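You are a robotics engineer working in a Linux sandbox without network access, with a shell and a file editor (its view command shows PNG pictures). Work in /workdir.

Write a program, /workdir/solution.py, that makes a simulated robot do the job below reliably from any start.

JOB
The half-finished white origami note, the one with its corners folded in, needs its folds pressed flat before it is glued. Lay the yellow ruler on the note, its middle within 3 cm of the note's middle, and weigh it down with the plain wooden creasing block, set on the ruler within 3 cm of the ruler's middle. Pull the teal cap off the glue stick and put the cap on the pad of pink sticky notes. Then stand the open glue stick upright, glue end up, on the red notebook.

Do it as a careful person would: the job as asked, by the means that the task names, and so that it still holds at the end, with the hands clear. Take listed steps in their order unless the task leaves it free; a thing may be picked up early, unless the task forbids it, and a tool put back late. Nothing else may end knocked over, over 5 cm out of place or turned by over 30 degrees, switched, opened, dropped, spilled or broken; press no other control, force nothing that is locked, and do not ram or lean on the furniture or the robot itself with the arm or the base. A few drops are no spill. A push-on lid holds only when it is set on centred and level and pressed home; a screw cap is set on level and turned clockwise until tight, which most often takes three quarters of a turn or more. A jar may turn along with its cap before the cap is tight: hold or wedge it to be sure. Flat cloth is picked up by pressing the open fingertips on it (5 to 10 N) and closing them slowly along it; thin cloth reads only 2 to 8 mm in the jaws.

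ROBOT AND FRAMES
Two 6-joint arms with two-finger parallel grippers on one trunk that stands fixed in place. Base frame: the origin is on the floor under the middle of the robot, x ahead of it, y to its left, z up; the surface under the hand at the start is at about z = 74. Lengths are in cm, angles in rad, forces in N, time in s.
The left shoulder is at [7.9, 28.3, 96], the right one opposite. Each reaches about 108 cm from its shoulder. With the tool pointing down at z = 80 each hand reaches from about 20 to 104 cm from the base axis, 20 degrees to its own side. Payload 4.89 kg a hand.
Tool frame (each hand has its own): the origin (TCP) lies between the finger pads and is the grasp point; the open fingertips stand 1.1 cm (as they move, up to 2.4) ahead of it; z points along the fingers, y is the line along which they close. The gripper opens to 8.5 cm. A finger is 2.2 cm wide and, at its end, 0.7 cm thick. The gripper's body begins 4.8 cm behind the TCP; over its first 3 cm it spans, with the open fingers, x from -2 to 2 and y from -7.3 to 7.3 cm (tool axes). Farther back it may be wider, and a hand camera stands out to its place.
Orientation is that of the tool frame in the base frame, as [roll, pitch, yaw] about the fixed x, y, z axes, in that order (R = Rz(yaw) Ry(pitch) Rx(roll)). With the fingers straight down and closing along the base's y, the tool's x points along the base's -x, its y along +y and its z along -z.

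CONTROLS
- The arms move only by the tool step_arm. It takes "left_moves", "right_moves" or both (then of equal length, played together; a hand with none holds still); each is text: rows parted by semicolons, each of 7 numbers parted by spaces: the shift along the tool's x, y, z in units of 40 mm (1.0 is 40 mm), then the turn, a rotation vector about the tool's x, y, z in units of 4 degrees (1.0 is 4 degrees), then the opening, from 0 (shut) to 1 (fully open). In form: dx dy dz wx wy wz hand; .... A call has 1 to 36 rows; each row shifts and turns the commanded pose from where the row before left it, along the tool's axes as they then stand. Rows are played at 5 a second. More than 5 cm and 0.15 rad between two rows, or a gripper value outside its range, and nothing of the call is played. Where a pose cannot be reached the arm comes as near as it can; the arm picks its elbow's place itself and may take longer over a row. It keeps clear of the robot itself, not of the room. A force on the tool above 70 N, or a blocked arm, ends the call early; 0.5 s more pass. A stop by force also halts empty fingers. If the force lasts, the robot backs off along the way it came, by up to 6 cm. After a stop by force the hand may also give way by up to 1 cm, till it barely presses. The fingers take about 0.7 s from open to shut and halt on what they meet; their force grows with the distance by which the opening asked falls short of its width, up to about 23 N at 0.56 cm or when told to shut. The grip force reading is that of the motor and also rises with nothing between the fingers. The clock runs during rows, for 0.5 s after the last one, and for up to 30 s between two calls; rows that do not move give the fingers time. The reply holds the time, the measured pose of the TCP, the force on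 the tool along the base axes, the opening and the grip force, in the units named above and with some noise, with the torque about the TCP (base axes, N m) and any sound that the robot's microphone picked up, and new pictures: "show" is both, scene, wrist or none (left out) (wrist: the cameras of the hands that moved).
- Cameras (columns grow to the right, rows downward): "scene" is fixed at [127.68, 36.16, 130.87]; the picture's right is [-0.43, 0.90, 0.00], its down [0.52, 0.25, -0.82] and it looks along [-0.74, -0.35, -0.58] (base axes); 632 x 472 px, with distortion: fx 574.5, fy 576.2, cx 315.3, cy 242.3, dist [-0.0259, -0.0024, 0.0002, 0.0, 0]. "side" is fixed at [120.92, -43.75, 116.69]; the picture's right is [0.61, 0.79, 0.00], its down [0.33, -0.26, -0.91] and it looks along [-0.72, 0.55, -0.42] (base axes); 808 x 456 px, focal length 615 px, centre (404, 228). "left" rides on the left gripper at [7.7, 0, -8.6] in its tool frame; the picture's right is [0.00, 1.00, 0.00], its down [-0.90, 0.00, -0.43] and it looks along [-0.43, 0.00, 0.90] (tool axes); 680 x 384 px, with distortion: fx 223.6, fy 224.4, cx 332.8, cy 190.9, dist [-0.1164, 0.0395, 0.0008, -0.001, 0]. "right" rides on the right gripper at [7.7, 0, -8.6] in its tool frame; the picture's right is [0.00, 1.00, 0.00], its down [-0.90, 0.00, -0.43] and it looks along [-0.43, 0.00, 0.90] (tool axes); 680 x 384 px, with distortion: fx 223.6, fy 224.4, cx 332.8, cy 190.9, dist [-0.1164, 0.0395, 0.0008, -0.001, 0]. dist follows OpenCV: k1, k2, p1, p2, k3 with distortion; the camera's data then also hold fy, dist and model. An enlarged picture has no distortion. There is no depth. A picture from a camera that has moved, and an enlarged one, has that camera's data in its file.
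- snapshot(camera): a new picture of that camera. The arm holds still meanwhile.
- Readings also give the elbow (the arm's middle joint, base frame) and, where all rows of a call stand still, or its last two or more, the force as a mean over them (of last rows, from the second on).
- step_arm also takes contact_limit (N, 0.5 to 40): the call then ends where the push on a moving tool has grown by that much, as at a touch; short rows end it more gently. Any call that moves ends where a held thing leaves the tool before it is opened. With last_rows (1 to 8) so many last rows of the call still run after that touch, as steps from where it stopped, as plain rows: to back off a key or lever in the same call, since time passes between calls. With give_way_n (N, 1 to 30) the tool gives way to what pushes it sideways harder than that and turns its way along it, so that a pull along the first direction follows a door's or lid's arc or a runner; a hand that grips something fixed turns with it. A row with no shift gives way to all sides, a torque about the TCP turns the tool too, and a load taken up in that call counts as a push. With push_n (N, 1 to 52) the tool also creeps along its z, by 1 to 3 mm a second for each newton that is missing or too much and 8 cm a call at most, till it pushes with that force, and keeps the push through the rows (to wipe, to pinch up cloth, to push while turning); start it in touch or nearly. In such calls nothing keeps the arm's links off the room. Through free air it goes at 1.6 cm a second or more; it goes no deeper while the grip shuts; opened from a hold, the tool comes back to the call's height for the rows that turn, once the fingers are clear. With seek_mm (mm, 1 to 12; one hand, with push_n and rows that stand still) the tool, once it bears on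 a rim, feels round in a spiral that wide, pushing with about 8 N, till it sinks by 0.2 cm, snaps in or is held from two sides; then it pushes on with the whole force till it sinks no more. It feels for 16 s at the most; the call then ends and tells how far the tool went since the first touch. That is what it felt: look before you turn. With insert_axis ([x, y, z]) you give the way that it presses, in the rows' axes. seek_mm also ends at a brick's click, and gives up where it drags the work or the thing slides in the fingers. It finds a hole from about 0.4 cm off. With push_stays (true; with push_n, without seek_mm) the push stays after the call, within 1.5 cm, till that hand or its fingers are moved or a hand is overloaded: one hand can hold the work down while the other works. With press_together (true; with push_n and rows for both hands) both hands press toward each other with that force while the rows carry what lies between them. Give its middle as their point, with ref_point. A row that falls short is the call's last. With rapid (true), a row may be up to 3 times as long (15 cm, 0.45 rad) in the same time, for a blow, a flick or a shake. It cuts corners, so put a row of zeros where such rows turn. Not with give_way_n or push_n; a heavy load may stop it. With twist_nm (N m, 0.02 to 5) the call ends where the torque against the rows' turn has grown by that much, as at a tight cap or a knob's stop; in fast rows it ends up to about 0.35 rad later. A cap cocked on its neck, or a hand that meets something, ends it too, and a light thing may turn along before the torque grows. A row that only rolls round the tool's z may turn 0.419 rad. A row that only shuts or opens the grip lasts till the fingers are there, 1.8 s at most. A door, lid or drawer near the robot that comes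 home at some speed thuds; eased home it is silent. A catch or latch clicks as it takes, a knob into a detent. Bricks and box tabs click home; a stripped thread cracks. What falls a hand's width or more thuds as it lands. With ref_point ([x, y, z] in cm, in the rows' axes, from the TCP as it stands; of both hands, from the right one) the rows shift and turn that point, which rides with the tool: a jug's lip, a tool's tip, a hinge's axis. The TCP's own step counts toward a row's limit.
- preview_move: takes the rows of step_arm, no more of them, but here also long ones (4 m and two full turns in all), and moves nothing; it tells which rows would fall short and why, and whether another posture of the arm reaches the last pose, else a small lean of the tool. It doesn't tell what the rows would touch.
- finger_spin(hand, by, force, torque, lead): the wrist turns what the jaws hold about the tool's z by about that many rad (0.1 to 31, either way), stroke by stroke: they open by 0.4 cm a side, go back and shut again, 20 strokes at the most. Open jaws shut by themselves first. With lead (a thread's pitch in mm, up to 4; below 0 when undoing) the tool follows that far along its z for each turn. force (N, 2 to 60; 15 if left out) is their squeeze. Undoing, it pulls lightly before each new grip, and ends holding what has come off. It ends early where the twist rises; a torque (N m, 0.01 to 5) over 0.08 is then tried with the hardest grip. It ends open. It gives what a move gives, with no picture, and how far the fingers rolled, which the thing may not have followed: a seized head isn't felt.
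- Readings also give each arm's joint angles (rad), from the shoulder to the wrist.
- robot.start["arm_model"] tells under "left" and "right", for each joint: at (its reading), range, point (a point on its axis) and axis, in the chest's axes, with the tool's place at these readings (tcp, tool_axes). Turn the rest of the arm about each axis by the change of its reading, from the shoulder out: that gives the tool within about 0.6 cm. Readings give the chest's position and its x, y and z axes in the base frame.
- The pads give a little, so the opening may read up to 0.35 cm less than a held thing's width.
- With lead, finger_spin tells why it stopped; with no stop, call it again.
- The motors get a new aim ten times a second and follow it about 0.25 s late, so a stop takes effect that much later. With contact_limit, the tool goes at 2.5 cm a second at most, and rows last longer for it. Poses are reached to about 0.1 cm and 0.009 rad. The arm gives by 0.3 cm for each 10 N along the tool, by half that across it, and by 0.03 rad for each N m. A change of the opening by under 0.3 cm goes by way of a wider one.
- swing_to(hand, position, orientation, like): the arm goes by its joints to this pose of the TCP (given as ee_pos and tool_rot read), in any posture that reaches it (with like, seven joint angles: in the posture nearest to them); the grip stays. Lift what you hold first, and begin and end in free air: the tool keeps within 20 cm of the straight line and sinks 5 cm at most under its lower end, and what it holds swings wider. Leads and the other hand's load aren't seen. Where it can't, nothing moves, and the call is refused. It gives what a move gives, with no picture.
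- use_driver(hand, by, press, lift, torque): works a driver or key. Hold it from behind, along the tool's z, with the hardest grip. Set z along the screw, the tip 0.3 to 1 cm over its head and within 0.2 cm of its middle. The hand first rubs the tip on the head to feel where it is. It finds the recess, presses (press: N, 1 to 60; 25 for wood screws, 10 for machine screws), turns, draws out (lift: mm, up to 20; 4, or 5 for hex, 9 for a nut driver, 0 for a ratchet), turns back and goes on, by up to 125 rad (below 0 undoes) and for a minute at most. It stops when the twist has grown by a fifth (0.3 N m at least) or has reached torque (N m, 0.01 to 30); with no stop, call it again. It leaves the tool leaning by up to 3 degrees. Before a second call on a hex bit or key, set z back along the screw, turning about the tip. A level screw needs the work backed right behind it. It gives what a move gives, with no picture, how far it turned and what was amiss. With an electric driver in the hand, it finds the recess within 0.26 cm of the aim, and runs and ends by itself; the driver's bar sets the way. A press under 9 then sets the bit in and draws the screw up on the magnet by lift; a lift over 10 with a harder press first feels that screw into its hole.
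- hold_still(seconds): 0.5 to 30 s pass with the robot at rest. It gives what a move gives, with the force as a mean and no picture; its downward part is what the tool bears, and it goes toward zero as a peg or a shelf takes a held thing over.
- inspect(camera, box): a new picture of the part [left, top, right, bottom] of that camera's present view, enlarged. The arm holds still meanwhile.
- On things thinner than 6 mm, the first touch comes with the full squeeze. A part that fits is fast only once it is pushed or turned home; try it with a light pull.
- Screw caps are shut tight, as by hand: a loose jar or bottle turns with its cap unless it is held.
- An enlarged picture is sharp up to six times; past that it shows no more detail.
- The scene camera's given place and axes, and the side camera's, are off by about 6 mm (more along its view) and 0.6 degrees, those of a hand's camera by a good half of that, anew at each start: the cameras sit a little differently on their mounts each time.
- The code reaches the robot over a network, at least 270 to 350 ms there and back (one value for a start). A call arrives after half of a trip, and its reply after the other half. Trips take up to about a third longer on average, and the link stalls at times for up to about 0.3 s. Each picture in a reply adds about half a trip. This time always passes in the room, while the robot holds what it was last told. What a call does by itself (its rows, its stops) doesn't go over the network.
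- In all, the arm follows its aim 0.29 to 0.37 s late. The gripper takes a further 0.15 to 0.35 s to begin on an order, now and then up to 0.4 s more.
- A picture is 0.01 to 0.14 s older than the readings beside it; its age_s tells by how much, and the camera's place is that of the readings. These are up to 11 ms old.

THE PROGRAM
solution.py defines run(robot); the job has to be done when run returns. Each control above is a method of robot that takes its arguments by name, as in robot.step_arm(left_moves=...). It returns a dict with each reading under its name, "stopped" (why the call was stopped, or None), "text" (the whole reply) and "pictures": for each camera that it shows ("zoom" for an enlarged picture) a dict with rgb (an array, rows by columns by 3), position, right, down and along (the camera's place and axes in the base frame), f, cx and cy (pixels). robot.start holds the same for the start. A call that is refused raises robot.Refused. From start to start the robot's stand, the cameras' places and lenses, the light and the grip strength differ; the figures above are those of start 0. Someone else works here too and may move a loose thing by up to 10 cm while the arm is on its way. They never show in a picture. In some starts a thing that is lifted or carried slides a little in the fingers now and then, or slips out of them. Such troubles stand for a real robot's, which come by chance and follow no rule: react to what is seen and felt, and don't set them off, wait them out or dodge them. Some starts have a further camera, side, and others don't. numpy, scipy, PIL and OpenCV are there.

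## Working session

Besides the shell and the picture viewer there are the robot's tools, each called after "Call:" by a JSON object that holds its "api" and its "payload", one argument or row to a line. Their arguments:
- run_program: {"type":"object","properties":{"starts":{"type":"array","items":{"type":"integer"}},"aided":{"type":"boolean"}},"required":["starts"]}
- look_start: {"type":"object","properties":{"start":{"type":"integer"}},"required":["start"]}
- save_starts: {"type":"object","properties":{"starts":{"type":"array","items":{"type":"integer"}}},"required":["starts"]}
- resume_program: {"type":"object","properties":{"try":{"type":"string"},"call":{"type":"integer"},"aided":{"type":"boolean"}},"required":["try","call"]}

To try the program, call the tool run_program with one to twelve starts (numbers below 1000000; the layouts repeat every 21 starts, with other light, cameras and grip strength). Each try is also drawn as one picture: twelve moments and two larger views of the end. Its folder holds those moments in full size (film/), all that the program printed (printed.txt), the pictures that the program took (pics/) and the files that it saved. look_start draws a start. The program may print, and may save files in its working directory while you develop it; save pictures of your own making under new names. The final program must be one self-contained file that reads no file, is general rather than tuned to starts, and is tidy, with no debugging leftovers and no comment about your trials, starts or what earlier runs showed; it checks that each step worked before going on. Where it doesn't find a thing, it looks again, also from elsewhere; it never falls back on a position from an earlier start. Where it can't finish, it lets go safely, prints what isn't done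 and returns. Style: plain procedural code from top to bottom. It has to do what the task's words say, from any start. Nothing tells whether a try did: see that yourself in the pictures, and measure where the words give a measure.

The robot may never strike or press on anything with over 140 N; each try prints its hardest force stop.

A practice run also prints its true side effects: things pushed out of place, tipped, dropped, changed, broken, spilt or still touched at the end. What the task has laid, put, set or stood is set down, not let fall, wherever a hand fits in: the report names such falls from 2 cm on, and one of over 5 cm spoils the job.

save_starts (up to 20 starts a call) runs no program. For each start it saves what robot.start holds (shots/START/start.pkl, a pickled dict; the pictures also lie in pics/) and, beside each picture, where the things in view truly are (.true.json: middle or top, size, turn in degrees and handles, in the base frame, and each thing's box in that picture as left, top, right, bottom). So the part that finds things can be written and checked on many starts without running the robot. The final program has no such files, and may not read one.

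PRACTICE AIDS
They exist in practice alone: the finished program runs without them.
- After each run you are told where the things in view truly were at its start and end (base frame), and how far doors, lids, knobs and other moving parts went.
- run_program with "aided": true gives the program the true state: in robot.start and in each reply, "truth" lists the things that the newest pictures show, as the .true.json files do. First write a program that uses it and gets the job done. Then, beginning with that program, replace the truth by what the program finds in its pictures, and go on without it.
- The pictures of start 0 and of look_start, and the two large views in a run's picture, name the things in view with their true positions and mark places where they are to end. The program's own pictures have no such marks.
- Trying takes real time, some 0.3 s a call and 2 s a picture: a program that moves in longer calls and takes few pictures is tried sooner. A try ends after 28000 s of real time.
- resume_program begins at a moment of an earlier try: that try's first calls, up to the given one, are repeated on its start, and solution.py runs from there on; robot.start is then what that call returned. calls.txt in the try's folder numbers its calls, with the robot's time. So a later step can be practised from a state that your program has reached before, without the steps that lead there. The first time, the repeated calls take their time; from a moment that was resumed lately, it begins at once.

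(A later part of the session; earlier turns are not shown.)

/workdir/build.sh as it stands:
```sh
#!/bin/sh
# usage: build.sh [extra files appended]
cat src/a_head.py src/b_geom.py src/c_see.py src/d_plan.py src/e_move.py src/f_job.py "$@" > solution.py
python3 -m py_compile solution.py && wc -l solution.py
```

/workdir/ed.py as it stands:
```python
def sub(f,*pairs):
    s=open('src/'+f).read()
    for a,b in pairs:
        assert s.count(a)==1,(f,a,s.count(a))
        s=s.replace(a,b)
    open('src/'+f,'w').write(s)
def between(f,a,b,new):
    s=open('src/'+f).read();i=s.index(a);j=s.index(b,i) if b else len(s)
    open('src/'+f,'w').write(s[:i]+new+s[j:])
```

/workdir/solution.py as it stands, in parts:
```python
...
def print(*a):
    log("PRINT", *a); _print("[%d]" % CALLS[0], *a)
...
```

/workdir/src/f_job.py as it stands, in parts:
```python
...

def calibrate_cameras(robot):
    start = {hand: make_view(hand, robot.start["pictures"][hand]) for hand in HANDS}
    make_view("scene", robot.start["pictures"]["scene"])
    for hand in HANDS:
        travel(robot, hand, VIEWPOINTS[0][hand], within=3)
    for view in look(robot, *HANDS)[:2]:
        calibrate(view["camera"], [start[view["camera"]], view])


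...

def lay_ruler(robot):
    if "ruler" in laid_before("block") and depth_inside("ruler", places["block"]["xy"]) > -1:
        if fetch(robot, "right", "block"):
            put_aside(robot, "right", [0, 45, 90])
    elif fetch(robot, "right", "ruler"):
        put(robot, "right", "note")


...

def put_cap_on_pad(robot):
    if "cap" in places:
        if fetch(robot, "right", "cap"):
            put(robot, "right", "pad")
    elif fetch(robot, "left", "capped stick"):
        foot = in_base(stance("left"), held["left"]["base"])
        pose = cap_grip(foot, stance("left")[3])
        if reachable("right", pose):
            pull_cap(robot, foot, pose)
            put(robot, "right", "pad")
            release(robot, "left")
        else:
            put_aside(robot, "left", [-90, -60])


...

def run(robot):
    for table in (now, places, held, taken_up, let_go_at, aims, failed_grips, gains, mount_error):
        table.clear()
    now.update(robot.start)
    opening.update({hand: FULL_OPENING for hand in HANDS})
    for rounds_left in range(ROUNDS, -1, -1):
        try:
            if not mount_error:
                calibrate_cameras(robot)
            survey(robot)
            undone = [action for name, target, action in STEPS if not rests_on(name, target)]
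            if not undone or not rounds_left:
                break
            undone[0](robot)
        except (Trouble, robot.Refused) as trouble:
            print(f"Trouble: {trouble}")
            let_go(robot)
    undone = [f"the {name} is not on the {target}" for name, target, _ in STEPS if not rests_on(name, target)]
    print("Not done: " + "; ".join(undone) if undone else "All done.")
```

Call:
{"api": "resume_program", "payload": {
  "try": "014_start30",
  "call": 42,
  "aided": true
}}

```text
start 30: the program ran to its end; ended at 281 s after 32 calls; force stops 0; side effects: none; picture: runs/017_start30/film.png
truly, at the start (base frame, cm): ruler middle [60.5, 18.9, 74.1], turned -90.0 degrees; folded note middle [77.1, -22.0, 74.4]; creasing block middle [75.0, 2.0, 75.2], turned -90.0 degrees; glue stick middle [88.0, 0.0, 78.5], turned -90.0 degrees; notebook middle [82.0, 18.0, 74.6], turned -90.0 degrees; glue stick cap middle [88.0, 0.0, 82.2], turned -90.0 degrees; sticky notes middle [95.0, -13.0, 74.5], turned -90.0 degrees
truly, at the end (base frame, cm): ruler middle [76.7, -22.0, 74.2], turned -60.0 degrees; folded note middle [77.1, -22.0, 74.1]; creasing block middle [76.1, -21.9, 75.6], turned -59.0 degrees; glue stick middle [88.0, 0.0, 78.5], turned -90.0 degrees; notebook middle [82.0, 18.0, 74.6], turned -90.0 degrees; glue stick cap middle [88.0, 0.0, 82.2], turned -90.0 degrees; sticky notes middle [95.0, -13.0, 74.5], turned -90.0 degrees; hole punch lever middle [104.8, 30.0, 79.5], turned to -0.0 degrees (shut 0.0, open 27.0); pencil middle [102.9, -36.1, 82.7], turned -89.0 degrees; colored pencil middle [102.9, -36.9, 82.6], turned -90.0 degrees; colored pencil middle [102.9, -37.7, 82.7], turned -91.0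 degrees; pencil pot middle [101.0, -36.9, 78.8], turned -90.0 degrees; hole punch middle [103.7, 29.9, 76.2], turned -84.0 degrees; embosser lever middle [104.4, 44.4, 78.8], turned to -0.0 degrees (shut 0.0, open 18.0); origami square middle [65.5, 57.0, 74.0]; origami square middle [83.0, 58.5, 74.0]
truly, parts that move: hole punch lever turns from 0 (shut) to 27 (open) degrees: -0 at the start, -0 to -0 on the way, -0 at the end; embosser lever turns from 0 (shut) to 18 (open) degrees: -0 at the start, -0 to -0 on the way, -0 at the end
[32] All done.
```

```bash
cd /workdir && ./build.sh && python3 - <<'EOF'
import ast,re,collections
s=open('solution.py').read()
print('long',[(i+1,len(l)) for i,l in enumerate(s.split('\n')) if len(l)>120])
t=ast.parse(s)
names=collections.Counter(n.id for n in ast.walk(t) if isinstance(n,ast.Name) and isinstance(n.ctx,ast.Load))
for n in t.body:
    if isinstance(n,(ast.FunctionDef,ast.ClassDef)):
        if not names[n.name]: print('unused def',n.name)
        if isinstance(n,ast.FunctionDef):
            used={m.id for m in ast.walk(n) if isinstance(m,ast.Name) and isinstance(m.ctx,ast.Load)}
            st={m.id for m in ast.walk(n) if isinstance(m,ast.Name) and isinstance(m.ctx,ast.Store)}|{a.arg for a in n.args.args}
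            if st-used-{'_'}: print(n.name,'unused locals',st-used-{'_'})
            if not ast.get_docstring(n) and len(n.body)>2: print('no doc',n.name)
    elif isinstance(n,ast.Assign):
        for x in ast.walk(n.targets[0]):
            if isinstance(x,ast.Name) and not names[x.id]: print('unused',x.id)
print([l for l in s.split('\n') if re.search(r'truth|open\(|pickle|print\(',l)])
print([l.strip() for l in s.split('\n') if '#' in l and '-----' not in l])
EOF
```

```text
1105 solution.py
long []
no doc foot_and_axis
no doc sample
no doc set_down
no doc calibrate_cameras
unused def run
no doc run
['def footprint(name, place):', '        bottom = np.column_stack([footprint(name, place), place["z"] + place.get("slope", 0) * thing["outline"][:, 0]])', '    return cv2.pointPolygonTest(footprint(name, places[name]), (float(xy[0]), float(xy[1])), True)', '    area = cv2.convexHull(np.vstack([footprint(name, places[name]) for name in FLAT]))[:, 0]', '                print(f"While letting go: {trouble}")', '            print(f"Trouble: {trouble}")', '    print("Not done: " + "; ".join(undone) if undone else "All done.")']
['FAR_LOOK, CLOSE_LOOK = 15, 9  # how far short of a grip the hand stops to look', '# Flat things: outline about the middle, height, colour, and the turn after which they look the same.', '# Round things: sections (from, to, radius, colour) along the axis, starting at the foot.', '# Colours: ranges of hue (-90 to 270), saturation and value. A second range is the colour in glare.', "# Poses of the hands: out of the other one's way, and for looking over the desk.", "now = {}  # the robot's latest readings", 'opening = {}  # the opening last asked of each gripper', 'places = {}  # where each thing was last seen, in the order of their laying down', 'held =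 {}  # what each hand holds, and how', 'taken_up = set()  # things that were taken up and have not been set down since', 'let_go_at = {}  # where each thing last left the fingers', 'aims = {}  # the pose at which each hand is about to take hold', "failed_grips = []  # poses at which taking hold didn't work", 'gains = {}  # white balance of each camera', 'mount_error = {}  # how far each hand camera sits from its stated place, in tool axes', '# Each way: cost, point on the thing, yaw, tilt, and how far ahead of the TCP that point lies.', '# The fingertips come forward as they shut: feel for the surface and leave room for that.', '# From this close the ends of long things are out of sight, so mainly their sideways shift counts.', '# Opening wide on paper would drag it along.', '# Its ends are hidden from here, so only its sideways shift counts.', '# The hand that has to go outward goes first, to make way for the other.']
```

```bash
cd /workdir && cat > /tmp/e.py <<'EOF'
import sys; sys.path.insert(0,'/workdir')
from ed import *
sub('f_job.py',
('''def calibrate_cameras(robot):
''','''def calibrate_cameras(robot):
    """Take the white balance of the cameras, and find how the hands' cameras sit on their mounts."""
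'''),
('''def lay_ruler(robot):
''','''def lay_ruler(robot):
    """Lay the ruler on the note, once no block is on it."""
'''),
('''def put_cap_on_pad(robot):
''','''def put_cap_on_pad(robot):
    """Pull the cap and put it on the pad. A stick that only the left hand reaches is brought nearer first."""
'''),
('''def run(robot):
''','''def run(robot):
    """Look over the desk and do the first step that isn't done, again and again till none is left."""
'''))
EOF
python3 /tmp/e.py && ./build.sh && cp solution.py /workdir/dev/final_v1.py
```

```text
1109 solution.py
```

Call:
{"api": "run_program", "payload": {
  "starts": [40,41,42,43,44,45,46,47,48,49,50,51]
}}

```text
start 40: the program ran to its end; ended at 495 s after 139 calls; force stops 0; side effects: none; picture: runs/018_start40/film.png
truly, at the start (base frame, cm): ruler middle [65.5, 23.9, 74.1], turned -90.0 degrees; folded note middle [82.1, -17.0, 74.4]; creasing block middle [80.0, 7.0, 75.2], turned -90.0 degrees; glue stick middle [93.0, 5.0, 78.5], turned -90.0 degrees; notebook middle [87.0, 23.0, 74.6], turned -90.0 degrees; origami square middle [70.5, 62.0, 74.0]; origami square middle [88.0, 63.5, 74.0]; glue stick cap middle [93.0, 5.0, 82.2], turned -90.0 degrees
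truly, at the end (base frame, cm): ruler middle [81.4, -17.1, 74.2], turned -60.0 degrees; folded note middle [82.1, -17.0, 74.1]; creasing block middle [81.0, -16.9, 75.6], turned -60.0 degrees; glue stick middle [86.9, 22.5, 79.8], turned -119.0 degrees; notebook middle [87.0, 23.0, 74.6], turned -90.0 degrees; glue stick cap middle [99.8, -8.5, 76.5], turned 170.0 degrees; sticky notes middle [100.0, -8.0, 74.5], turned -90.0 degrees; pencil middle [107.9, -31.1, 82.7], turned -89.0 degrees; colored pencil middle [107.9, -31.9, 82.6], turned -90.0 degrees; colored pencil middle [107.9, -32.7, 82.7], turned -91.0 degrees; pencil pot middle [106.0, -31.9, 78.8], turned -90.0 degrees; hole punch lever middle [109.8, 35.0, 79.5], turned to -0.0 degrees (shut 0.0, open 27.0)
truly, parts that move: hole punch lever turns from 0 (shut) to 27 (open) degrees: -0 at the start, -0 to -0 on the way, -0 at the end; crayon case lid turns from 0 (shut) to 115 (open) degrees: -0 at the start, -0 to -0 on the way, -0 at the end; embosser lever turns from 0 (shut) to 18 (open) degrees: -0 at the start, -0 to -0 on the way, -0 at the end; pencil sharpener crank turns from 0 (shut) to 360 (open) degrees: 0 at the start, 0 to 0 on the way, 0 at the end
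Trouble: the ruler slipped from the fingers
All done.

start 41: the program ran to its end; ended at 445 s after 121 calls; force stops 0; side effects: none; picture: runs/018_start41/film.png
truly, at the start (base frame, cm): ruler middle [65.5, 23.9, 74.1], turned -90.0 degrees; folded note middle [82.1, -17.0, 74.4]; creasing block middle [80.0, 7.0, 75.2], turned -90.0 degrees; glue stick middle [93.0, 5.0, 78.5], turned -90.0 degrees; notebook middle [87.0, 23.0, 74.6], turned -90.0 degrees; glue stick cap middle [93.0, 5.0, 82.2], turned -90.0 degrees
truly, at the end (base frame, cm): ruler middle [81.5, -16.6, 74.2], turned -60.0 degrees; folded note middle [82.1, -17.0, 74.1]; creasing block middle [81.3, -16.6, 75.6], turned -60.0 degrees; glue stick middle [86.8, 22.5, 79.8], turned -119.0 degrees; notebook middle [87.0, 23.0, 74.6], turned -90.0 degrees; glue stick cap middle [100.0, -8.1, 76.5], turned 170.0 degrees; sticky notes middle [100.0, -8.0, 74.5], turned -90.0 degrees; pencil middle [107.9, -31.1, 82.7], turned -89.0 degrees; colored pencil middle [107.9, -31.9, 82.6], turned -90.0 degrees; colored pencil middle [107.9, -32.7, 82.7], turned -91.0 degrees; pencil pot middle [106.0, -31.9, 78.8], turned -90.0 degrees; hole punch lever middle [109.8, 35.0, 79.5], turned to -0.0 degrees (shut 0.0, open 27.0)
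truly, parts that move: hole punch lever turns from 0 (shut) to 27 (open) degrees: -0 at the start, -0 to -0 on the way, -0 at the end; crayon case lid turns from 0 (shut) to 115 (open) degrees: -0 at the start, -0 to -0 on the way, -0 at the end; embosser lever turns from 0 (shut) to 18 (open) degrees: -0 at the start, -0 to -0 on the way, -0 at the end; pencil sharpener crank turns from 0 (shut) to 360 (open) degrees: 0 at the start, 0 to 0 on the way, 0 at the end
All done.

start 42: the program ran to its end; ended at 414 s after 115 calls; force stops 0; side effects: none; picture: runs/018_start42/film.png
truly, at the start (base frame, cm): ruler middle [60.5, 18.9, 74.1], turned -90.0 degrees; folded note middle [77.1, -22.0, 74.4]; creasing block middle [75.0, 2.0, 75.2], turned -90.0 degrees; glue stick middle [88.0, 0.0, 78.5], turned -90.0 degrees; notebook middle [82.0, 18.0, 74.6], turned -90.0 degrees; origami square middle [65.5, 57.0, 74.0]; glue stick cap middle [88.0, 0.0, 82.2], turned -90.0 degrees; origami square middle [83.0, 58.5, 74.0]; hole punch lever middle [104.8, 30.0, 79.5], turned to -0.0 degrees (shut 0.0, open 27.0)
truly, at the end (base frame, cm): ruler middle [76.9, -22.4, 74.2], turned -60.0 degrees; folded note middle [77.1, -22.0, 74.1]; creasing block middle [76.5, -22.6, 75.6], turned -60.0 degrees; glue stick middle [81.9, 17.9, 79.8], turned -90.0 degrees; notebook middle [82.0, 18.0, 74.6], turned -90.0 degrees; glue stick cap middle [95.0, -13.3, 76.5], turned -160.0 degrees; sticky notes middle [95.0, -13.0, 74.5], turned -90.0 degrees; hole punch lever middle [104.8, 30.0, 79.5], turned to -0.0 degrees (shut 0.0, open 27.0); pencil middle [102.9, -36.1, 82.7], turned -89.0 degrees; colored pencil middle [102.9, -36.9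, 82.6], turned -90.0 degrees; colored pencil middle [102.9, -37.7, 82.7], turned -91.0 degrees; pencil pot middle [101.0, -36.9, 78.8], turned -90.0 degrees; hole punch middle [103.7, 29.9, 76.2], turned -84.0 degrees; embosser lever middle [104.4, 44.4, 78.8], turned to -0.0 degrees (shut 0.0, open 18.0); origami square middle [65.5, 57.0, 74.0]; origami square middle [83.0, 58.5, 74.0]
truly, parts that move: hole punch lever turns from 0 (shut) to 27 (open) degrees: -0 at the start, -0 to -0 on the way, -0 at the end; embosser lever turns from 0 (shut) to 18 (open) degrees: -0 at the start, -0 to -0 on the way, -0 at the end; crayon case lid turns from 0 (shut) to 115 (open) degrees: -0 at the start, -0 to -0 on the way, -0 at the end; pencil sharpener crank turns from 0 (shut) to 360 (open) degrees: 0 at the start, 0 to 0 on the way, 0 at the end
Trouble: the ruler has been moved
All done.

start 43: the program ran to its end; ended at 443 s after 122 calls; force stops 0; side effects: none; picture: runs/018_start43/film.png
truly, at the start (base frame, cm): ruler middle [65.5, 18.9, 74.1], turned -90.0 degrees; folded note middle [82.1, -22.0, 74.4]; creasing block middle [80.0, 2.0, 75.2], turned -90.0 degrees; glue stick middle [93.0, 0.0, 78.5], turned -90.0 degrees; notebook middle [87.0, 18.0, 74.6], turned -90.0 degrees; origami square middle [70.5, 57.0, 74.0]; origami square middle [88.0, 58.5, 74.0]; glue stick cap middle [93.0, 0.0, 82.2], turned -90.0 degrees; embosser lever middle [109.4, 44.4, 78.8], turned to -0.0 degrees (shut 0.0, open 18.0); hole punch lever middle [109.8, 30.0, 79.5], turned to -0.0 degrees (shut 0.0, open 27.0); sticky notes middle [100.0, -13.0, 74.5], turned -90.0 degrees
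truly, at the end (base frame, cm): ruler middle [81.3, -21.5, 74.2], turned -58.0 degrees; folded note middle [82.1, -22.1, 74.1]; creasing block middle [81.0, -21.3, 75.6], turned -59.0 degrees; glue stick middle [86.7, 17.7, 79.8], turned -116.0 degrees; notebook middle [87.0, 18.0, 74.6], turned -90.0 degrees; glue stick cap middle [100.4, -13.2, 76.5], turned 170.0 degrees; sticky notes middle [100.0, -13.0, 74.5], turned -90.0 degrees; pencil middle [107.9, -36.1, 82.7], turned -89.0 degrees; origami square middle [70.5, 57.0, 74.0]; colored pencil middle [107.9, -36.9, 82.6], turned -90.0 degrees; hole punch lever middle [109.8, 30.0, 79.5], turned to -0.0 degrees (shut 0.0, open 27.0); colored pencil middle [107.9, -37.7, 82.7], turned -91.0 degrees; pencil pot middle [106.0, -36.9, 78.8], turned -90.0 degrees
truly, parts that move: embosser lever turns from 0 (shut) to 18 (open) degrees: -0 at the start, -0 to -0 on the way, -0 at the end; hole punch lever turns from 0 (shut) to 27 (open) degrees: -0 at the start, -0 to -0 on the way, -0 at the end; crayon case lid turns from 0 (shut) to 115 (open) degrees: -0 at the start, -0 to -0 on the way, -0 at the end; pencil sharpener crank turns from 0 (shut) to 360 (open) degrees: 0 at the start, 0 to 0 on the way, 0 at the end
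All done.

start 44: the program ran to its end; ended at 427 s after 121 calls; force stops 0; side effects: none; picture: runs/018_start44/film.png
truly, at the start (base frame, cm): ruler middle [65.5, 23.9, 74.1], turned -90.0 degrees; folded note middle [82.1, -17.0, 74.4]; creasing block middle [80.0, 7.0, 75.2], turned -90.0 degrees; glue stick middle [93.0, 5.0, 78.5], turned -90.0 degrees; notebook middle [87.0, 23.0, 74.6], turned -90.0 degrees; glue stick cap middle [93.0, 5.0, 82.2], turned -90.0 degrees; origami square middle [70.5, 62.0, 74.0]; sticky notes middle [100.0, -8.0, 74.5], turned -90.0 degrees
truly, at the end (base frame, cm): ruler middle [81.5, -16.9, 74.2], turned -60.0 degrees; folded note middle [82.1, -17.0, 74.1]; creasing block middle [81.3, -16.8, 75.6], turned -60.0 degrees; glue stick middle [86.9, 23.2, 79.8], turned -119.0 degrees; notebook middle [87.0, 23.0, 74.6], turned -90.0 degrees; glue stick cap middle [100.2, -8.2, 76.5], turned 170.0 degrees; sticky notes middle [100.0, -8.0, 74.5], turned -90.0 degrees; pencil middle [107.9, -31.1, 82.7], turned -89.0 degrees; colored pencil middle [107.9, -31.9, 82.6], turned -90.0 degrees; colored pencil middle [107.9, -32.7, 82.7], turned -91.0 degrees; pencil pot middle [106.0, -31.9, 78.8], turned -90.0 degrees; hole punch lever middle [109.8, 35.0, 79.5], turned to -0.0 degrees (shut 0.0, open 27.0)
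truly, parts that move: hole punch lever turns from 0 (shut) to 27 (open) degrees: -0 at the start, -0 to -0 on the way, -0 at the end; crayon case lid turns from 0 (shut) to 115 (open) degrees: -0 at the start, -0 to -0 on the way, -0 at the end; embosser lever turns from 0 (shut) to 18 (open) degrees: -0 at the start, -0 to -0 on the way, -0 at the end; pencil sharpener crank turns from 0 (shut) to 360 (open) degrees: 0 at the start, 0 to 0 on the way, 0 at the end
All done.

start 45: the program ran to its end; ended at 356 s after 97 calls; force stops 0; side effects: none; picture: runs/018_start45/film.png
truly, at the start (base frame, cm): ruler middle [60.5, 18.9, 74.1], turned -90.0 degrees; folded note middle [77.1, -22.0, 74.4]; creasing block middle [75.0, 2.0, 75.2], turned -90.0 degrees; glue stick middle [88.0, 0.0, 78.5], turned -90.0 degrees; notebook middle [82.0, 18.0, 74.6], turned -90.0 degrees; origami square middle [65.5, 57.0, 74.0]; glue stick cap middle [88.0, 0.0, 82.2], turned -90.0 degrees; origami square middle [83.0, 58.5, 74.0]
truly, at the end (base frame, cm): ruler middle [76.6, -21.8, 74.2], turned -59.0 degrees; folded note middle [77.1, -22.0, 74.1]; creasing block middle [76.0, -21.9, 75.6], turned -59.0 degrees; glue stick middle [81.8, 17.6, 79.8], turned -90.0 degrees; notebook middle [82.0, 18.0, 74.6], turned -90.0 degrees; glue stick cap middle [94.9, -13.4, 76.5], turned -160.0 degrees; sticky notes middle [95.0, -13.0, 74.5], turned -90.0 degrees; hole punch lever middle [104.8, 30.0, 79.5], turned to -0.0 degrees (shut 0.0, open 27.0); pencil middle [102.9, -36.1, 82.7], turned -89.0 degrees; colored pencil middle [102.9, -36.9, 82.6], turned -90.0 degrees; colored pencil middle [102.9, -37.7, 82.7], turned -91.0 degrees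; pencil pot middle [101.0, -36.9, 78.8], turned -90.0 degrees; hole punch middle [103.7, 29.9, 76.2], turned -84.0 degrees; embosser lever middle [104.4, 44.4, 78.8], turned to -0.0 degrees (shut 0.0, open 18.0); origami square middle [65.5, 57.0, 74.0]; origami square middle [83.0, 58.5, 74.0]
truly, parts that move: hole punch lever turns from 0 (shut) to 27 (open) degrees: -0 at the start, -0 to -0 on the way, -0 at the end; embosser lever turns from 0 (shut) to 18 (open) degrees: -0 at the start, -0 to -0 on the way, -0 at the end; crayon case lid turns from 0 (shut) to 115 (open) degrees: -0 at the start, -0 to -0 on the way, -0 at the end; pencil sharpener crank turns from 0 (shut) to 360 (open) degrees: 0 at the start, 0 to 0 on the way, 0 at the end
All done.

start 46: the program ran to its end; ended at 435 s after 124 calls; force stops 0; side effects: none; picture: runs/018_start46/film.png
truly, at the start (base frame, cm): ruler middle [65.5, 18.9, 74.1], turned -90.0 degrees; folded note middle [82.1, -22.0, 74.4]; creasing block middle [80.0, 2.0, 75.2], turned -90.0 degrees; glue stick middle [93.0, 0.0, 78.5], turned -90.0 degrees; notebook middle [87.0, 18.0, 74.6], turned -90.0 degrees; origami square middle [70.5, 57.0, 74.0]; pencil middle [107.9, -36.1, 82.7], turned -89.0 degrees; colored pencil middle [107.9, -36.9, 82.6], turned -90.0 degrees; colored pencil middle [107.9, -37.7, 82.7], turned -91.0 degrees
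truly, at the end (base frame, cm): ruler middle [81.3, -21.8, 74.2], turned -59.0 degrees; folded note middle [82.1, -22.0, 74.1]; creasing block middle [81.1, -22.0, 75.6], turned -60.0 degrees; glue stick middle [87.0, 17.8, 79.8], turned -119.0 degrees; notebook middle [87.0, 18.0, 74.6], turned -90.0 degrees; glue stick cap middle [100.1, -13.1, 76.5], turned 169.0 degrees; sticky notes middle [100.0, -13.0, 74.5], turned -90.0 degrees; pencil middle [107.9, -36.1, 82.7], turned -89.0 degrees; origami square middle [70.5, 57.0, 74.0]; hole punch lever middle [109.8, 30.0, 79.5], turned to -0.0 degrees (shut 0.0, open 27.0); colored pencil middle [107.9, -37.7, 82.7], turned -91.0 degrees; pencil pot middle [106.0, -36.9, 78.8], turned -90.0 degrees; hole punch middle [108.7, 29.9, 76.2], turned -84.0 degrees; origami square middle [88.0, 58.5, 74.0]
truly, parts that move: hole punch lever turns from 0 (shut) to 27 (open) degrees: -0 at the start, -0 to -0 on the way, -0 at the end; crayon case lid turns from 0 (shut) to 115 (open) degrees: -0 at the start, -0 to -0 on the way, -0 at the end; embosser lever turns from 0 (shut) to 18 (open) degrees: -0 at the start, -0 to -0 on the way, -0 at the end; pencil sharpener crank turns from 0 (shut) to 360 (open) degrees: 0 at the start, 0 to 0 on the way, 0 at the end
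All done.

start 47: the program ran to its end; ended at 821 s after 231 calls; force stops 0; side effects: none; picture: runs/018_start47/film.png
truly, at the start (base frame, cm): ruler middle [65.5, 23.9, 74.1], turned -90.0 degrees; folded note middle [82.1, -17.0, 74.4]; creasing block middle [80.0, 7.0, 75.2], turned -90.0 degrees; glue stick middle [93.0, 5.0, 78.5], turned -90.0 degrees; notebook middle [87.0, 23.0, 74.6], turned -90.0 degrees; origami square middle [70.5, 62.0, 74.0]; glue stick cap middle [93.0, 5.0, 82.2], turned -90.0 degrees; sticky notes middle [100.0, -8.0, 74.5], turned -90.0 degrees; origami square middle [88.0, 63.5, 74.0]
truly, at the end (base frame, cm): ruler middle [81.7, -17.7, 74.2], turned -60.0 degrees; folded note middle [82.0, -17.0, 74.1]; creasing block middle [81.4, -18.2, 75.6], turned -59.0 degrees; glue stick middle [86.6, 22.8, 79.8], turned -120.0 degrees; notebook middle [87.0, 23.0, 74.6], turned -90.0 degrees; glue stick cap middle [100.3, -8.3, 76.5], turned 165.0 degrees; sticky notes middle [100.0, -8.0, 74.5], turned -90.0 degrees; pencil middle [107.9, -31.1, 82.7], turned -89.0 degrees; colored pencil middle [107.9, -32.7, 82.7], turned -91.0 degrees; pencil pot middle [106.0, -31.9, 78.8], turned -90.0 degrees; hole punch lever middle [109.8, 35.0, 79.5], turned to -0.0 degrees (shut 0.0, open 27.0)
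truly, parts that move: hole punch lever turns from 0 (shut) to 27 (open) degrees: -0 at the start, -0 to -0 on the way, -0 at the end; crayon case lid turns from 0 (shut) to 115 (open) degrees: -0 at the start, -0 to -0 on the way, -0 at the end; embosser lever turns from 0 (shut) to 18 (open) degrees: -0 at the start, -0 to -0 on the way, -0 at the end; pencil sharpener crank turns from 0 (shut) to 360 (open) degrees: 0 at the start, 0 to 0 on the way, 0 at the end
Trouble: the ruler has been moved
Trouble: the ruler has been moved
Trouble: the ruler slipped from the fingers
Trouble: the ruler has been moved
Trouble: the ruler has been moved
Trouble: the ruler has been moved
All done.

start 48: the program ran to its end; ended at 722 s after 203 calls; force stops 0; side effects: none; picture: runs/018_start48/film.png
truly, at the start (base frame, cm): ruler middle [60.5, 18.9, 74.1], turned -90.0 degrees; folded note middle [77.1, -22.0, 74.4]; creasing block middle [75.0, 2.0, 75.2], turned -90.0 degrees; glue stick middle [88.0, 0.0, 78.5], turned -90.0 degrees; notebook middle [82.0, 18.0, 74.6], turned -90.0 degrees; glue stick cap middle [88.0, 0.0, 82.2], turned -90.0 degrees; sticky notes middle [95.0, -13.0, 74.5], turned -90.0 degrees; pencil middle [102.9, -36.1, 82.7], turned -89.0 degrees; colored pencil middle [102.9, -36.9, 82.6], turned -90.0 degrees; colored pencil middle [102.9, -37.7, 82.7], turned -91.0 degrees
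truly, at the end (base frame, cm): ruler middle [76.8, -22.3, 74.2], turned -60.0 degrees; folded note middle [77.1, -22.0, 74.1]; creasing block middle [76.8, -22.8, 75.6], turned -60.0 degrees; glue stick middle [82.6, 17.6, 79.8], turned -82.0 degrees; notebook middle [82.0, 18.0, 74.6], turned -90.0 degrees; glue stick cap middle [95.1, -13.0, 76.5], turned -160.0 degrees; sticky notes middle [95.0, -13.0, 74.5], turned -90.0 degrees; pencil middle [102.9, -36.1, 82.7], turned -89.0 degrees; hole punch lever middle [104.8, 30.0, 79.5], turned to -0.0 degrees (shut 0.0, open 27.0); colored pencil middle [102.9, -36.9, 82.6], turned -90.0 degrees; colored pencil middle [102.9, -37.7, 82.7], turned -91.0 degrees; pencil pot middle [101.0, -36.9, 78.8], turned -90.0 degrees; hole punch middle [103.7, 29.9, 76.2], turned -84.0 degrees; embosser lever middle [104.4, 44.4, 78.8], turned to -0.0 degrees (shut 0.0, open 18.0); origami square middle [65.5, 57.0, 74.0]; origami square middle [83.0, 58.5, 74.0]
truly, parts that move: hole punch lever turns from 0 (shut) to 27 (open) degrees: -0 at the start, -0 to -0 on the way, -0 at the end; embosser lever turns from 0 (shut) to 18 (open) degrees: -0 at the start, -0 to -0 on the way, -0 at the end; pencil sharpener crank turns from 0 (shut) to 360 (open) degrees: 0 at the start, 0 to 0 on the way, 0 at the end; crayon case lid turns from 0 (shut) to 115 (open) degrees: -0 at the start, -0 to -0 on the way, -0 at the end
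Trouble: the ruler slipped from the fingers
Trouble: the ruler has been moved
Trouble: the fingers missed the ruler
All done.

start 49: the program ran to its end; ended at 431 s after 121 calls; force stops 0; side effects: none; picture: runs/018_start49/film.png
truly, at the start (base frame, cm): ruler middle [65.5, 18.9, 74.1], turned -90.0 degrees; folded note middle [82.1, -22.0, 74.4]; creasing block middle [80.0, 2.0, 75.2], turned -90.0 degrees; glue stick middle [93.0, 0.0, 78.5], turned -90.0 degrees; notebook middle [87.0, 18.0, 74.6], turned -90.0 degrees; glue stick cap middle [93.0, 0.0, 82.2], turned -90.0 degrees; origami square middle [70.5, 57.0, 74.0]
truly, at the end (base frame, cm): ruler middle [81.5, -22.0, 74.2], turned -60.0 degrees; folded note middle [82.1, -22.0, 74.1]; creasing block middle [81.1, -22.2, 75.6], turned -60.0 degrees; glue stick middle [86.9, 17.2, 79.8], turned -120.0 degrees; notebook middle [87.0, 18.0, 74.6], turned -90.0 degrees; glue stick cap middle [99.6, -13.1, 76.5], turned 170.0 degrees; sticky notes middle [100.0, -13.0, 74.5], turned -90.0 degrees; pencil middle [107.9, -36.1, 82.7], turned -89.0 degrees; origami square middle [70.5, 57.0, 74.0]; hole punch lever middle [109.8, 30.0, 79.5], turned to -0.0 degrees (shut 0.0, open 27.0); colored pencil middle [107.9, -37.7, 82.7], turned -91.0 degrees; pencil pot middle [106.0, -36.9, 78.8], turned -90.0 degrees
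truly, parts that move: hole punch lever turns from 0 (shut) to 27 (open) degrees: -0 at the start, -0 to -0 on the way, -0 at the end; embosser lever turns from 0 (shut) to 18 (open) degrees: -0 at the start, -0 to -0 on the way, -0 at the end; crayon case lid turns from 0 (shut) to 115 (open) degrees: -0 at the start, -0 to -0 on the way, -0 at the end; pencil sharpener crank turns from 0 (shut) to 360 (open) degrees: 0 at the start, 0 to 0 on the way, 0 at the end
All done.

start 50: the program ran to its end; ended at 617 s after 177 calls; force stops 0; side effects: none; picture: runs/018_start50/film.png
truly, at the start (base frame, cm): ruler middle [65.5, 23.9, 74.1], turned -90.0 degrees; folded note middle [82.1, -17.0, 74.4]; creasing block middle [80.0, 7.0, 75.2], turned -90.0 degrees; glue stick middle [93.0, 5.0, 78.5], turned -90.0 degrees; notebook middle [87.0, 23.0, 74.6], turned -90.0 degrees; glue stick cap middle [93.0, 5.0, 82.2], turned -90.0 degrees; origami square middle [70.5, 62.0, 74.0]
truly, at the end (base frame, cm): ruler middle [81.8, -18.0, 74.2], turned -59.0 degrees; folded note middle [82.2, -17.4, 74.1]; creasing block middle [81.0, -17.5, 75.6], turned -59.0 degrees; glue stick middle [86.8, 23.3, 79.8], turned -120.0 degrees; notebook middle [87.0, 23.0, 74.6], turned -90.0 degrees; glue stick cap middle [100.2, -7.8, 76.5], turned 170.0 degrees; sticky notes middle [100.0, -8.0, 74.5], turned -90.0 degrees; pencil middle [107.9, -31.1, 82.7], turned -89.0 degrees; colored pencil middle [107.9, -31.9, 82.6], turned -90.0 degrees; colored pencil middle [107.9, -32.7, 82.7], turned -91.0 degrees; pencil pot middle [106.0, -31.9, 78.8], turned -90.0 degrees; hole punch lever middle [109.8, 35.0, 79.5], turned to -0.0 degrees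 (shut 0.0, open 27.0)
truly, parts that move: hole punch lever turns from 0 (shut) to 27 (open) degrees: -0 at the start, -0 to -0 on the way, -0 at the end; crayon case lid turns from 0 (shut) to 115 (open) degrees: -0 at the start, -0 to -0 on the way, -0 at the end; embosser lever turns from 0 (shut) to 18 (open) degrees: -0 at the start, -0 to -0 on the way, -0 at the end; pencil sharpener crank turns from 0 (shut) to 360 (open) degrees: 0 at the start, 0 to 0 on the way, 0 at the end
Trouble: the ruler has been moved
Trouble: the block slipped from the fingers
Trouble: the block slipped from the fingers
All done.

start 51: the program ran to its end; ended at 448 s after 124 calls; force stops 0; side effects: none; picture: runs/018_start51/film.png
truly, at the start (base frame, cm): ruler middle [60.5, 18.9, 74.1], turned -90.0 degrees; folded note middle [77.1, -22.0, 74.4]; creasing block middle [75.0, 2.0, 75.2], turned -90.0 degrees; glue stick middle [88.0, 0.0, 78.5], turned -90.0 degrees; notebook middle [82.0, 18.0, 74.6], turned -90.0 degrees; glue stick cap middle [88.0, 0.0, 82.2], turned -90.0 degrees; sticky notes middle [95.0, -13.0, 74.5], turned -90.0 degrees; origami square middle [65.5, 57.0, 74.0]; pencil middle [102.9, -36.1, 82.7], turned -89.0 degrees; colored pencil middle [102.9, -36.9, 82.6], turned -90.0 degrees; pencil pot middle [101.0, -36.9, 78.8], turned -90.0 degrees; colored pencil middle [102.9, -37.7, 82.7], turned -91.0 degrees
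truly, at the end (base frame, cm): ruler middle [76.8, -22.6, 74.2], turned -60.0 degrees; folded note middle [76.9, -22.2, 74.1]; creasing block middle [76.5, -22.5, 75.6], turned -59.0 degrees; glue stick middle [81.8, 17.9, 79.8], turned -88.0 degrees; notebook middle [82.0, 18.0, 74.6], turned -90.0 degrees; glue stick cap middle [94.8, -12.9, 76.5], turned -160.0 degrees; sticky notes middle [95.0, -13.0, 74.5], turned -90.0 degrees; hole punch lever middle [104.8, 30.0, 79.5], turned to -0.0 degrees (shut 0.0, open 27.0); pencil middle [102.9, -36.1, 82.7], turned -89.0 degrees; colored pencil middle [102.9, -37.7, 82.7], turned -91.0 degrees; pencil pot middle [101.0, -36.9, 78.8], turned -90.0 degrees; hole punch middle [103.7, 29.9, 76.2], turned -84.0 degrees; embosser lever middle [104.4, 44.4, 78.8], turned to -0.0 degrees (shut 0.0, open 18.0); origami square middle [65.5, 57.0, 74.0]; origami square middle [83.0, 58.5, 74.0]; star embosser middle [104.0, 44.5, 75.7], turned -98.0 degrees
truly, parts that move: hole punch lever turns from 0 (shut) to 27 (open) degrees: -0 at the start, -0 to -0 on the way, -0 at the end; embosser lever turns from 0 (shut) to 18 (open) degrees: -0 at the start, -0 to -0 on the way, -0 at the end; crayon case lid turns from 0 (shut) to 115 (open) degrees: -0 at the start, -0 to -0 on the way, -0 at the end; pencil sharpener crank turns from 0 (shut) to 360 (open) degrees: 0 at the start, 0 to 0 on the way, 0 at the end
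All done.
```

View /workdir/runs/018_start47/film.png

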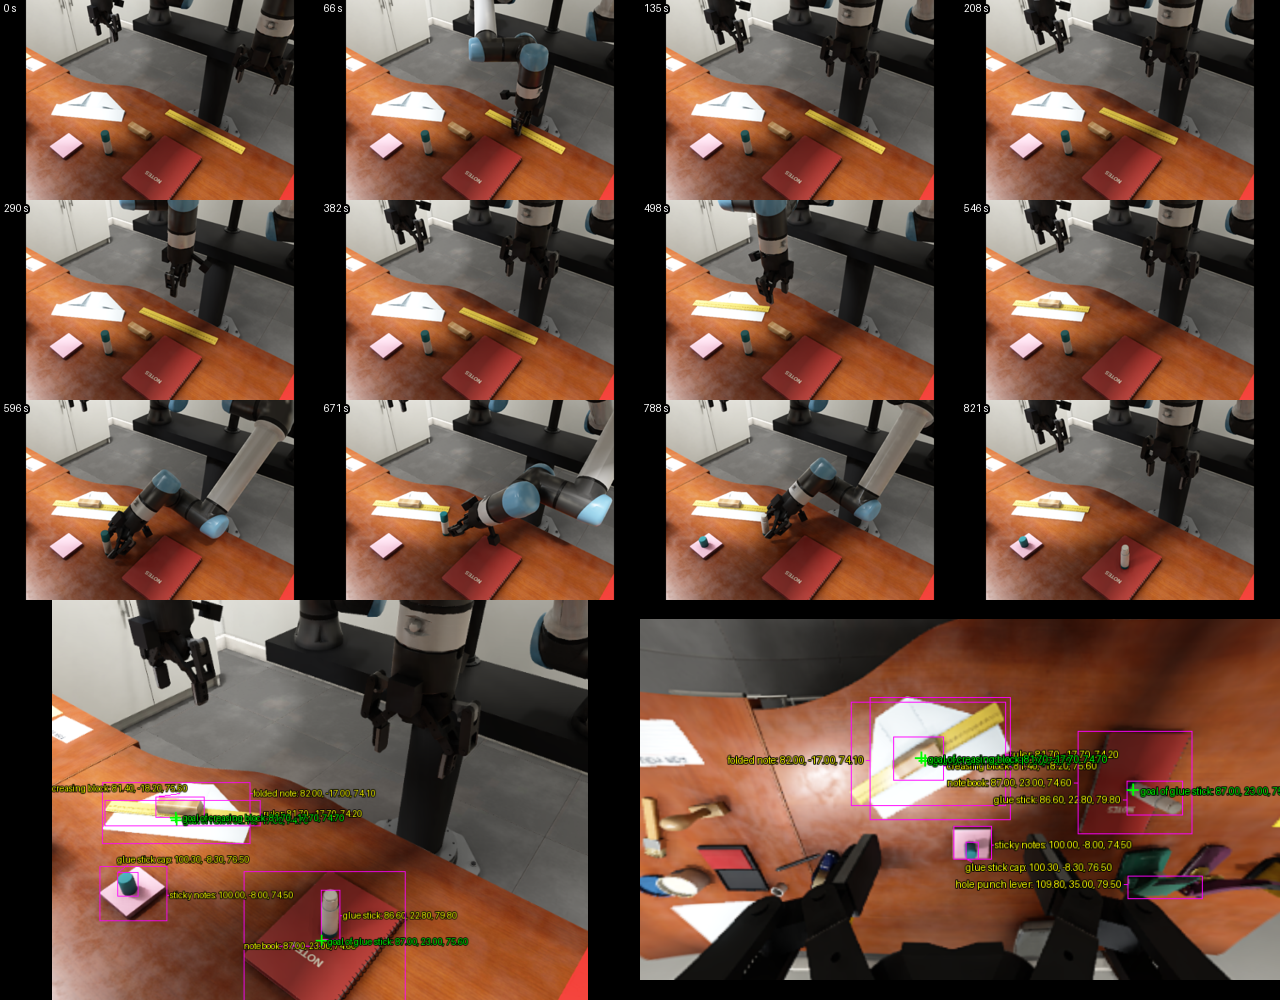

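```bash
cd /workdir; ls runs/018_start47 runs/018_start47/film; ls runs/018_start47/pics | grep png | tr '\n' ' '; cat runs/018_start47/pics/$(ls runs/018_start47/pics | grep right.json | sed -n 3p)
```

```text
runs/018_start47:
calls.txt
film
film.png
pics
printed.txt
solution.py

runs/018_start47/film:
00_0s.png
01_66s.png
02_135s.png
03_208s.png
04_290s.png
05_382s.png
06_498s.png
07_546s.png
08_596s.png
09_671s.png
10_788s.png
11_821s.png
000_left.png 000_right.png 000_scene.png 000_side.png 003_left.png 003_right.png 003_scene.png 004_left.png 004_right.png 004_scene.png 011_right.png 011_scene.png 013_right.png 013_scene.png 019_right.png 019_scene.png 026_left.png 026_right.png 026_scene.png 033_right.png 033_scene.png 035_right.png 035_scene.png 040_right.png 040_scene.png 047_left.png 047_right.png 047_scene.png 053_right.png 053_scene.png 055_right.png 055_scene.png 063_right.png 063_scene.png 074_left.png 074_right.png 074_scene.png 080_right.png 080_scene.png 082_right.png 082_scene.png 086_right.png 086_scene.png 092_left.png 092_right.png 092_scene.png 098_right.png 098_scene.png 100_right.png 100_scene.png 107_right.png 107_scene.png 112_left.png 112_right.png 112_scene.png 118_right.png 118_scene.png 120_right.png 120_scene.png 124_right.png 124_scene.png 129_left.png 129_right.png 129_scene.png 135_right.png 135_scene.png 139_right.png 139_scene.png 144_right.png 144_scene.png 148_right.png 148_scene.png 155_left.png 155_right.png 155_scene.png 161_right.png 161_scene.png 163_right.png 163_scene.png 166_right.png 166_scene.png 170_right.png 170_scene.png 177_left.png 177_right.png 177_scene.png 183_left.png 183_scene.png 185_left.png 185_scene.png 189_left.png 189_scene.png 201_left.png 201_right.png 201_scene.png 206_left.png 206_scene.png 208_left.png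 208_scene.png 211_left.png 211_scene.png 222_right.png 222_scene.png 232_left.png 232_right.png 232_scene.png 237_left.png 237_scene.png 239_left.png 239_scene.png 242_left.png 242_scene.png 246_left.png 246_scene.png 253_left.png 253_right.png 253_scene.png {"position": [72.25, -11.84, 110.68], "right": [0.0016, 1.0, -0.0002], "down": [0.9032, -0.0014, 0.4294], "along": [0.4294, -0.0009, -0.9032], "f": 223.6, "cx": 332.8, "cy": 190.9, "fy": 224.4, "dist": [-0.1164, 0.0395, 0.0008, -0.001, 0], "model": "radial", "age_s": 0.016}
```

```bash
cd /workdir && printf '\n\ndel STEPS[1:]\n' > dev/only_ruler.py && ./build.sh dev/logger.py dev/only_ruler.py && python3 - <<'EOF'
import cv2,numpy as np
ims=[cv2.imread('/workdir/runs/018_start47/pics/%03d_right.png'%c) for c in (19,40,86,107)]
cv2.imwrite('/tmp/o.png',np.vstack([np.hstack(ims[:2]),np.hstack(ims[2:])]))
EOF
```

```text
1169 solution.py
```

View /tmp/o.png

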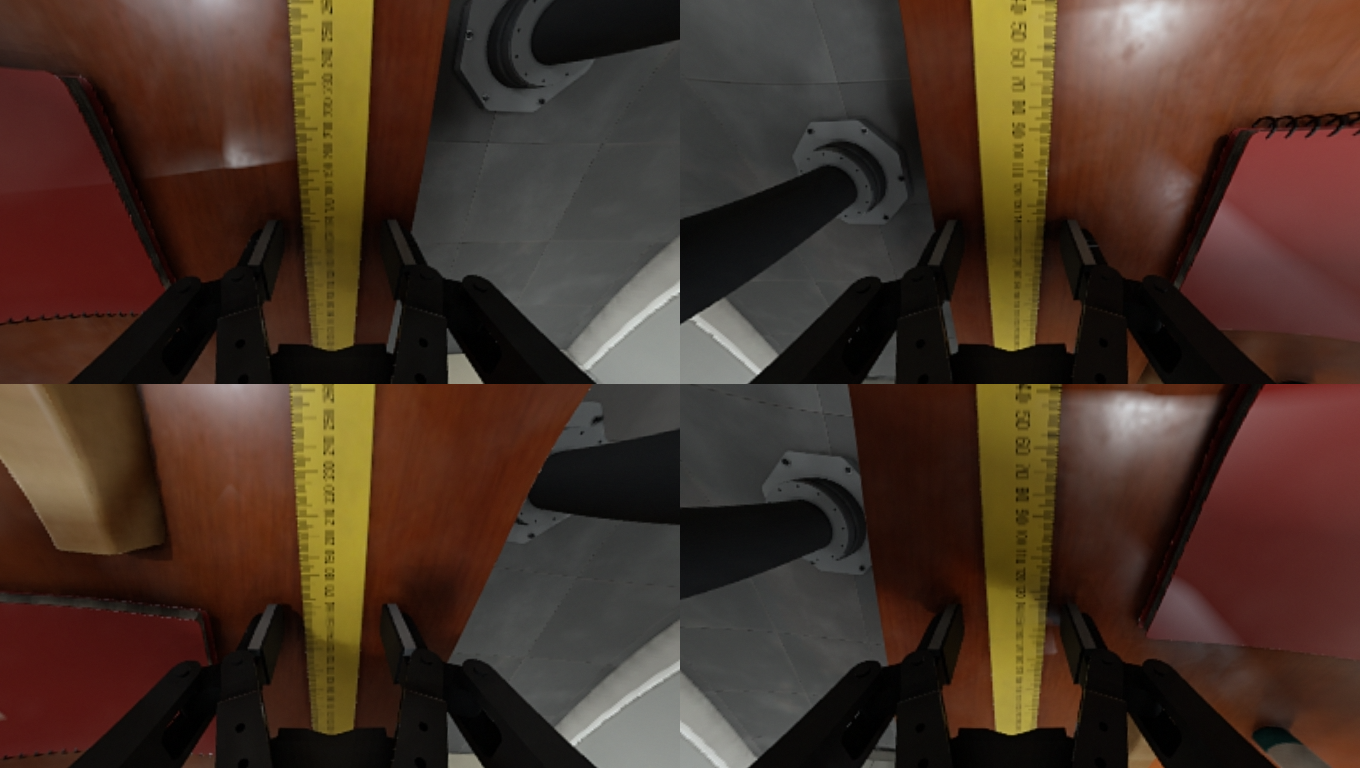

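Call:
{"api": "run_program", "payload": {
  "starts": [47,48],
  "aided": true
}}

```text
start 47: the program ran to its end; ended at 234 s after 61 calls; force stops 0; side effects: none; picture: runs/019_start47/film.png
truly, at the start (base frame, cm): ruler middle [65.5, 23.9, 74.1], turned -90.0 degrees; folded note middle [82.1, -17.0, 74.4]; creasing block middle [80.0, 7.0, 75.2], turned -90.0 degrees; glue stick middle [93.0, 5.0, 78.5], turned -90.0 degrees; notebook middle [87.0, 23.0, 74.6], turned -90.0 degrees; origami square middle [70.5, 62.0, 74.0]; glue stick cap middle [93.0, 5.0, 82.2], turned -90.0 degrees; sticky notes middle [100.0, -8.0, 74.5], turned -90.0 degrees; origami square middle [88.0, 63.5, 74.0]
truly, at the end (base frame, cm): ruler middle [81.5, -17.5, 74.2], turned -59.0 degrees; folded note middle [82.1, -17.0, 74.1]; creasing block middle [80.0, 7.0, 75.2], turned -90.0 degrees; glue stick middle [93.0, 5.0, 78.5], turned -90.0 degrees; notebook middle [87.0, 23.0, 74.6], turned -90.0 degrees; glue stick cap middle [93.0, 5.0, 82.2], turned -90.0 degrees; sticky notes middle [100.0, -8.0, 74.5], turned -90.0 degrees; pencil middle [107.9, -31.1, 82.7], turned -89.0 degrees; colored pencil middle [107.9, -31.9, 82.6], turned -90.0 degrees; colored pencil middle [107.9, -32.7, 82.7], turned -91.0 degrees; pencil pot middle [106.0, -31.9, 78.8], turned -90.0 degrees; hole punch lever middle [109.8, 35.0, 79.5], turned to -0.0 degrees (shut 0.0, open 27.0)
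truly, parts that move: hole punch lever turns from 0 (shut) to 27 (open) degrees: -0 at the start, -0 to -0 on the way, -0 at the end
[16] Trouble: the ruler has been moved
[32] Trouble: the ruler has been moved
[61] All done.

start 48: the program ran to its end; ended at 170 s after 46 calls; force stops 0; side effects: none; picture: runs/019_start48/film.png
truly, at the start (base frame, cm): ruler middle [60.5, 18.9, 74.1], turned -90.0 degrees; folded note middle [77.1, -22.0, 74.4]; creasing block middle [75.0, 2.0, 75.2], turned -90.0 degrees; glue stick middle [88.0, 0.0, 78.5], turned -90.0 degrees; notebook middle [82.0, 18.0, 74.6], turned -90.0 degrees; glue stick cap middle [88.0, 0.0, 82.2], turned -90.0 degrees; sticky notes middle [95.0, -13.0, 74.5], turned -90.0 degrees; pencil middle [102.9, -36.1, 82.7], turned -89.0 degrees; colored pencil middle [102.9, -36.9, 82.6], turned -90.0 degrees; colored pencil middle [102.9, -37.7, 82.7], turned -91.0 degrees
truly, at the end (base frame, cm): ruler middle [76.6, -22.3, 74.2], turned -60.0 degrees; folded note middle [77.1, -22.0, 74.1]; creasing block middle [75.0, 2.0, 75.2], turned -90.0 degrees; glue stick middle [88.0, 0.0, 78.5], turned -90.0 degrees; notebook middle [82.0, 18.0, 74.6], turned -90.0 degrees; glue stick cap middle [88.0, 0.0, 82.2], turned -90.0 degrees; sticky notes middle [95.0, -13.0, 74.5], turned -90.0 degrees; hole punch lever middle [104.8, 30.0, 79.5], turned to -0.0 degrees (shut 0.0, open 27.0); pencil middle [102.9, -36.1, 82.7], turned -89.0 degrees; colored pencil middle [102.9, -36.9, 82.6], turned -90.0 degrees; colored pencil middle [102.9, -37.7, 82.7], turned -91.0 degrees; pencil pot middle [101.0, -36.9, 78.8], turned -90.0 degrees; hole punch middle [103.7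, 29.9, 76.2], turned -84.0 degrees; embosser lever middle [104.4, 44.4, 78.8], turned to -0.0 degrees (shut 0.0, open 18.0); origami square middle [65.5, 57.0, 74.0]; origami square middle [83.0, 58.5, 74.0]
truly, parts that move: hole punch lever turns from 0 (shut) to 27 (open) degrees: -0 at the start, -0 to -0 on the way, -0 at the end; embosser lever turns from 0 (shut) to 18 (open) degrees: -0 at the start, -0 to -0 on the way, -0 at the end
[16] Trouble: the ruler has been moved
[46] All done.
```

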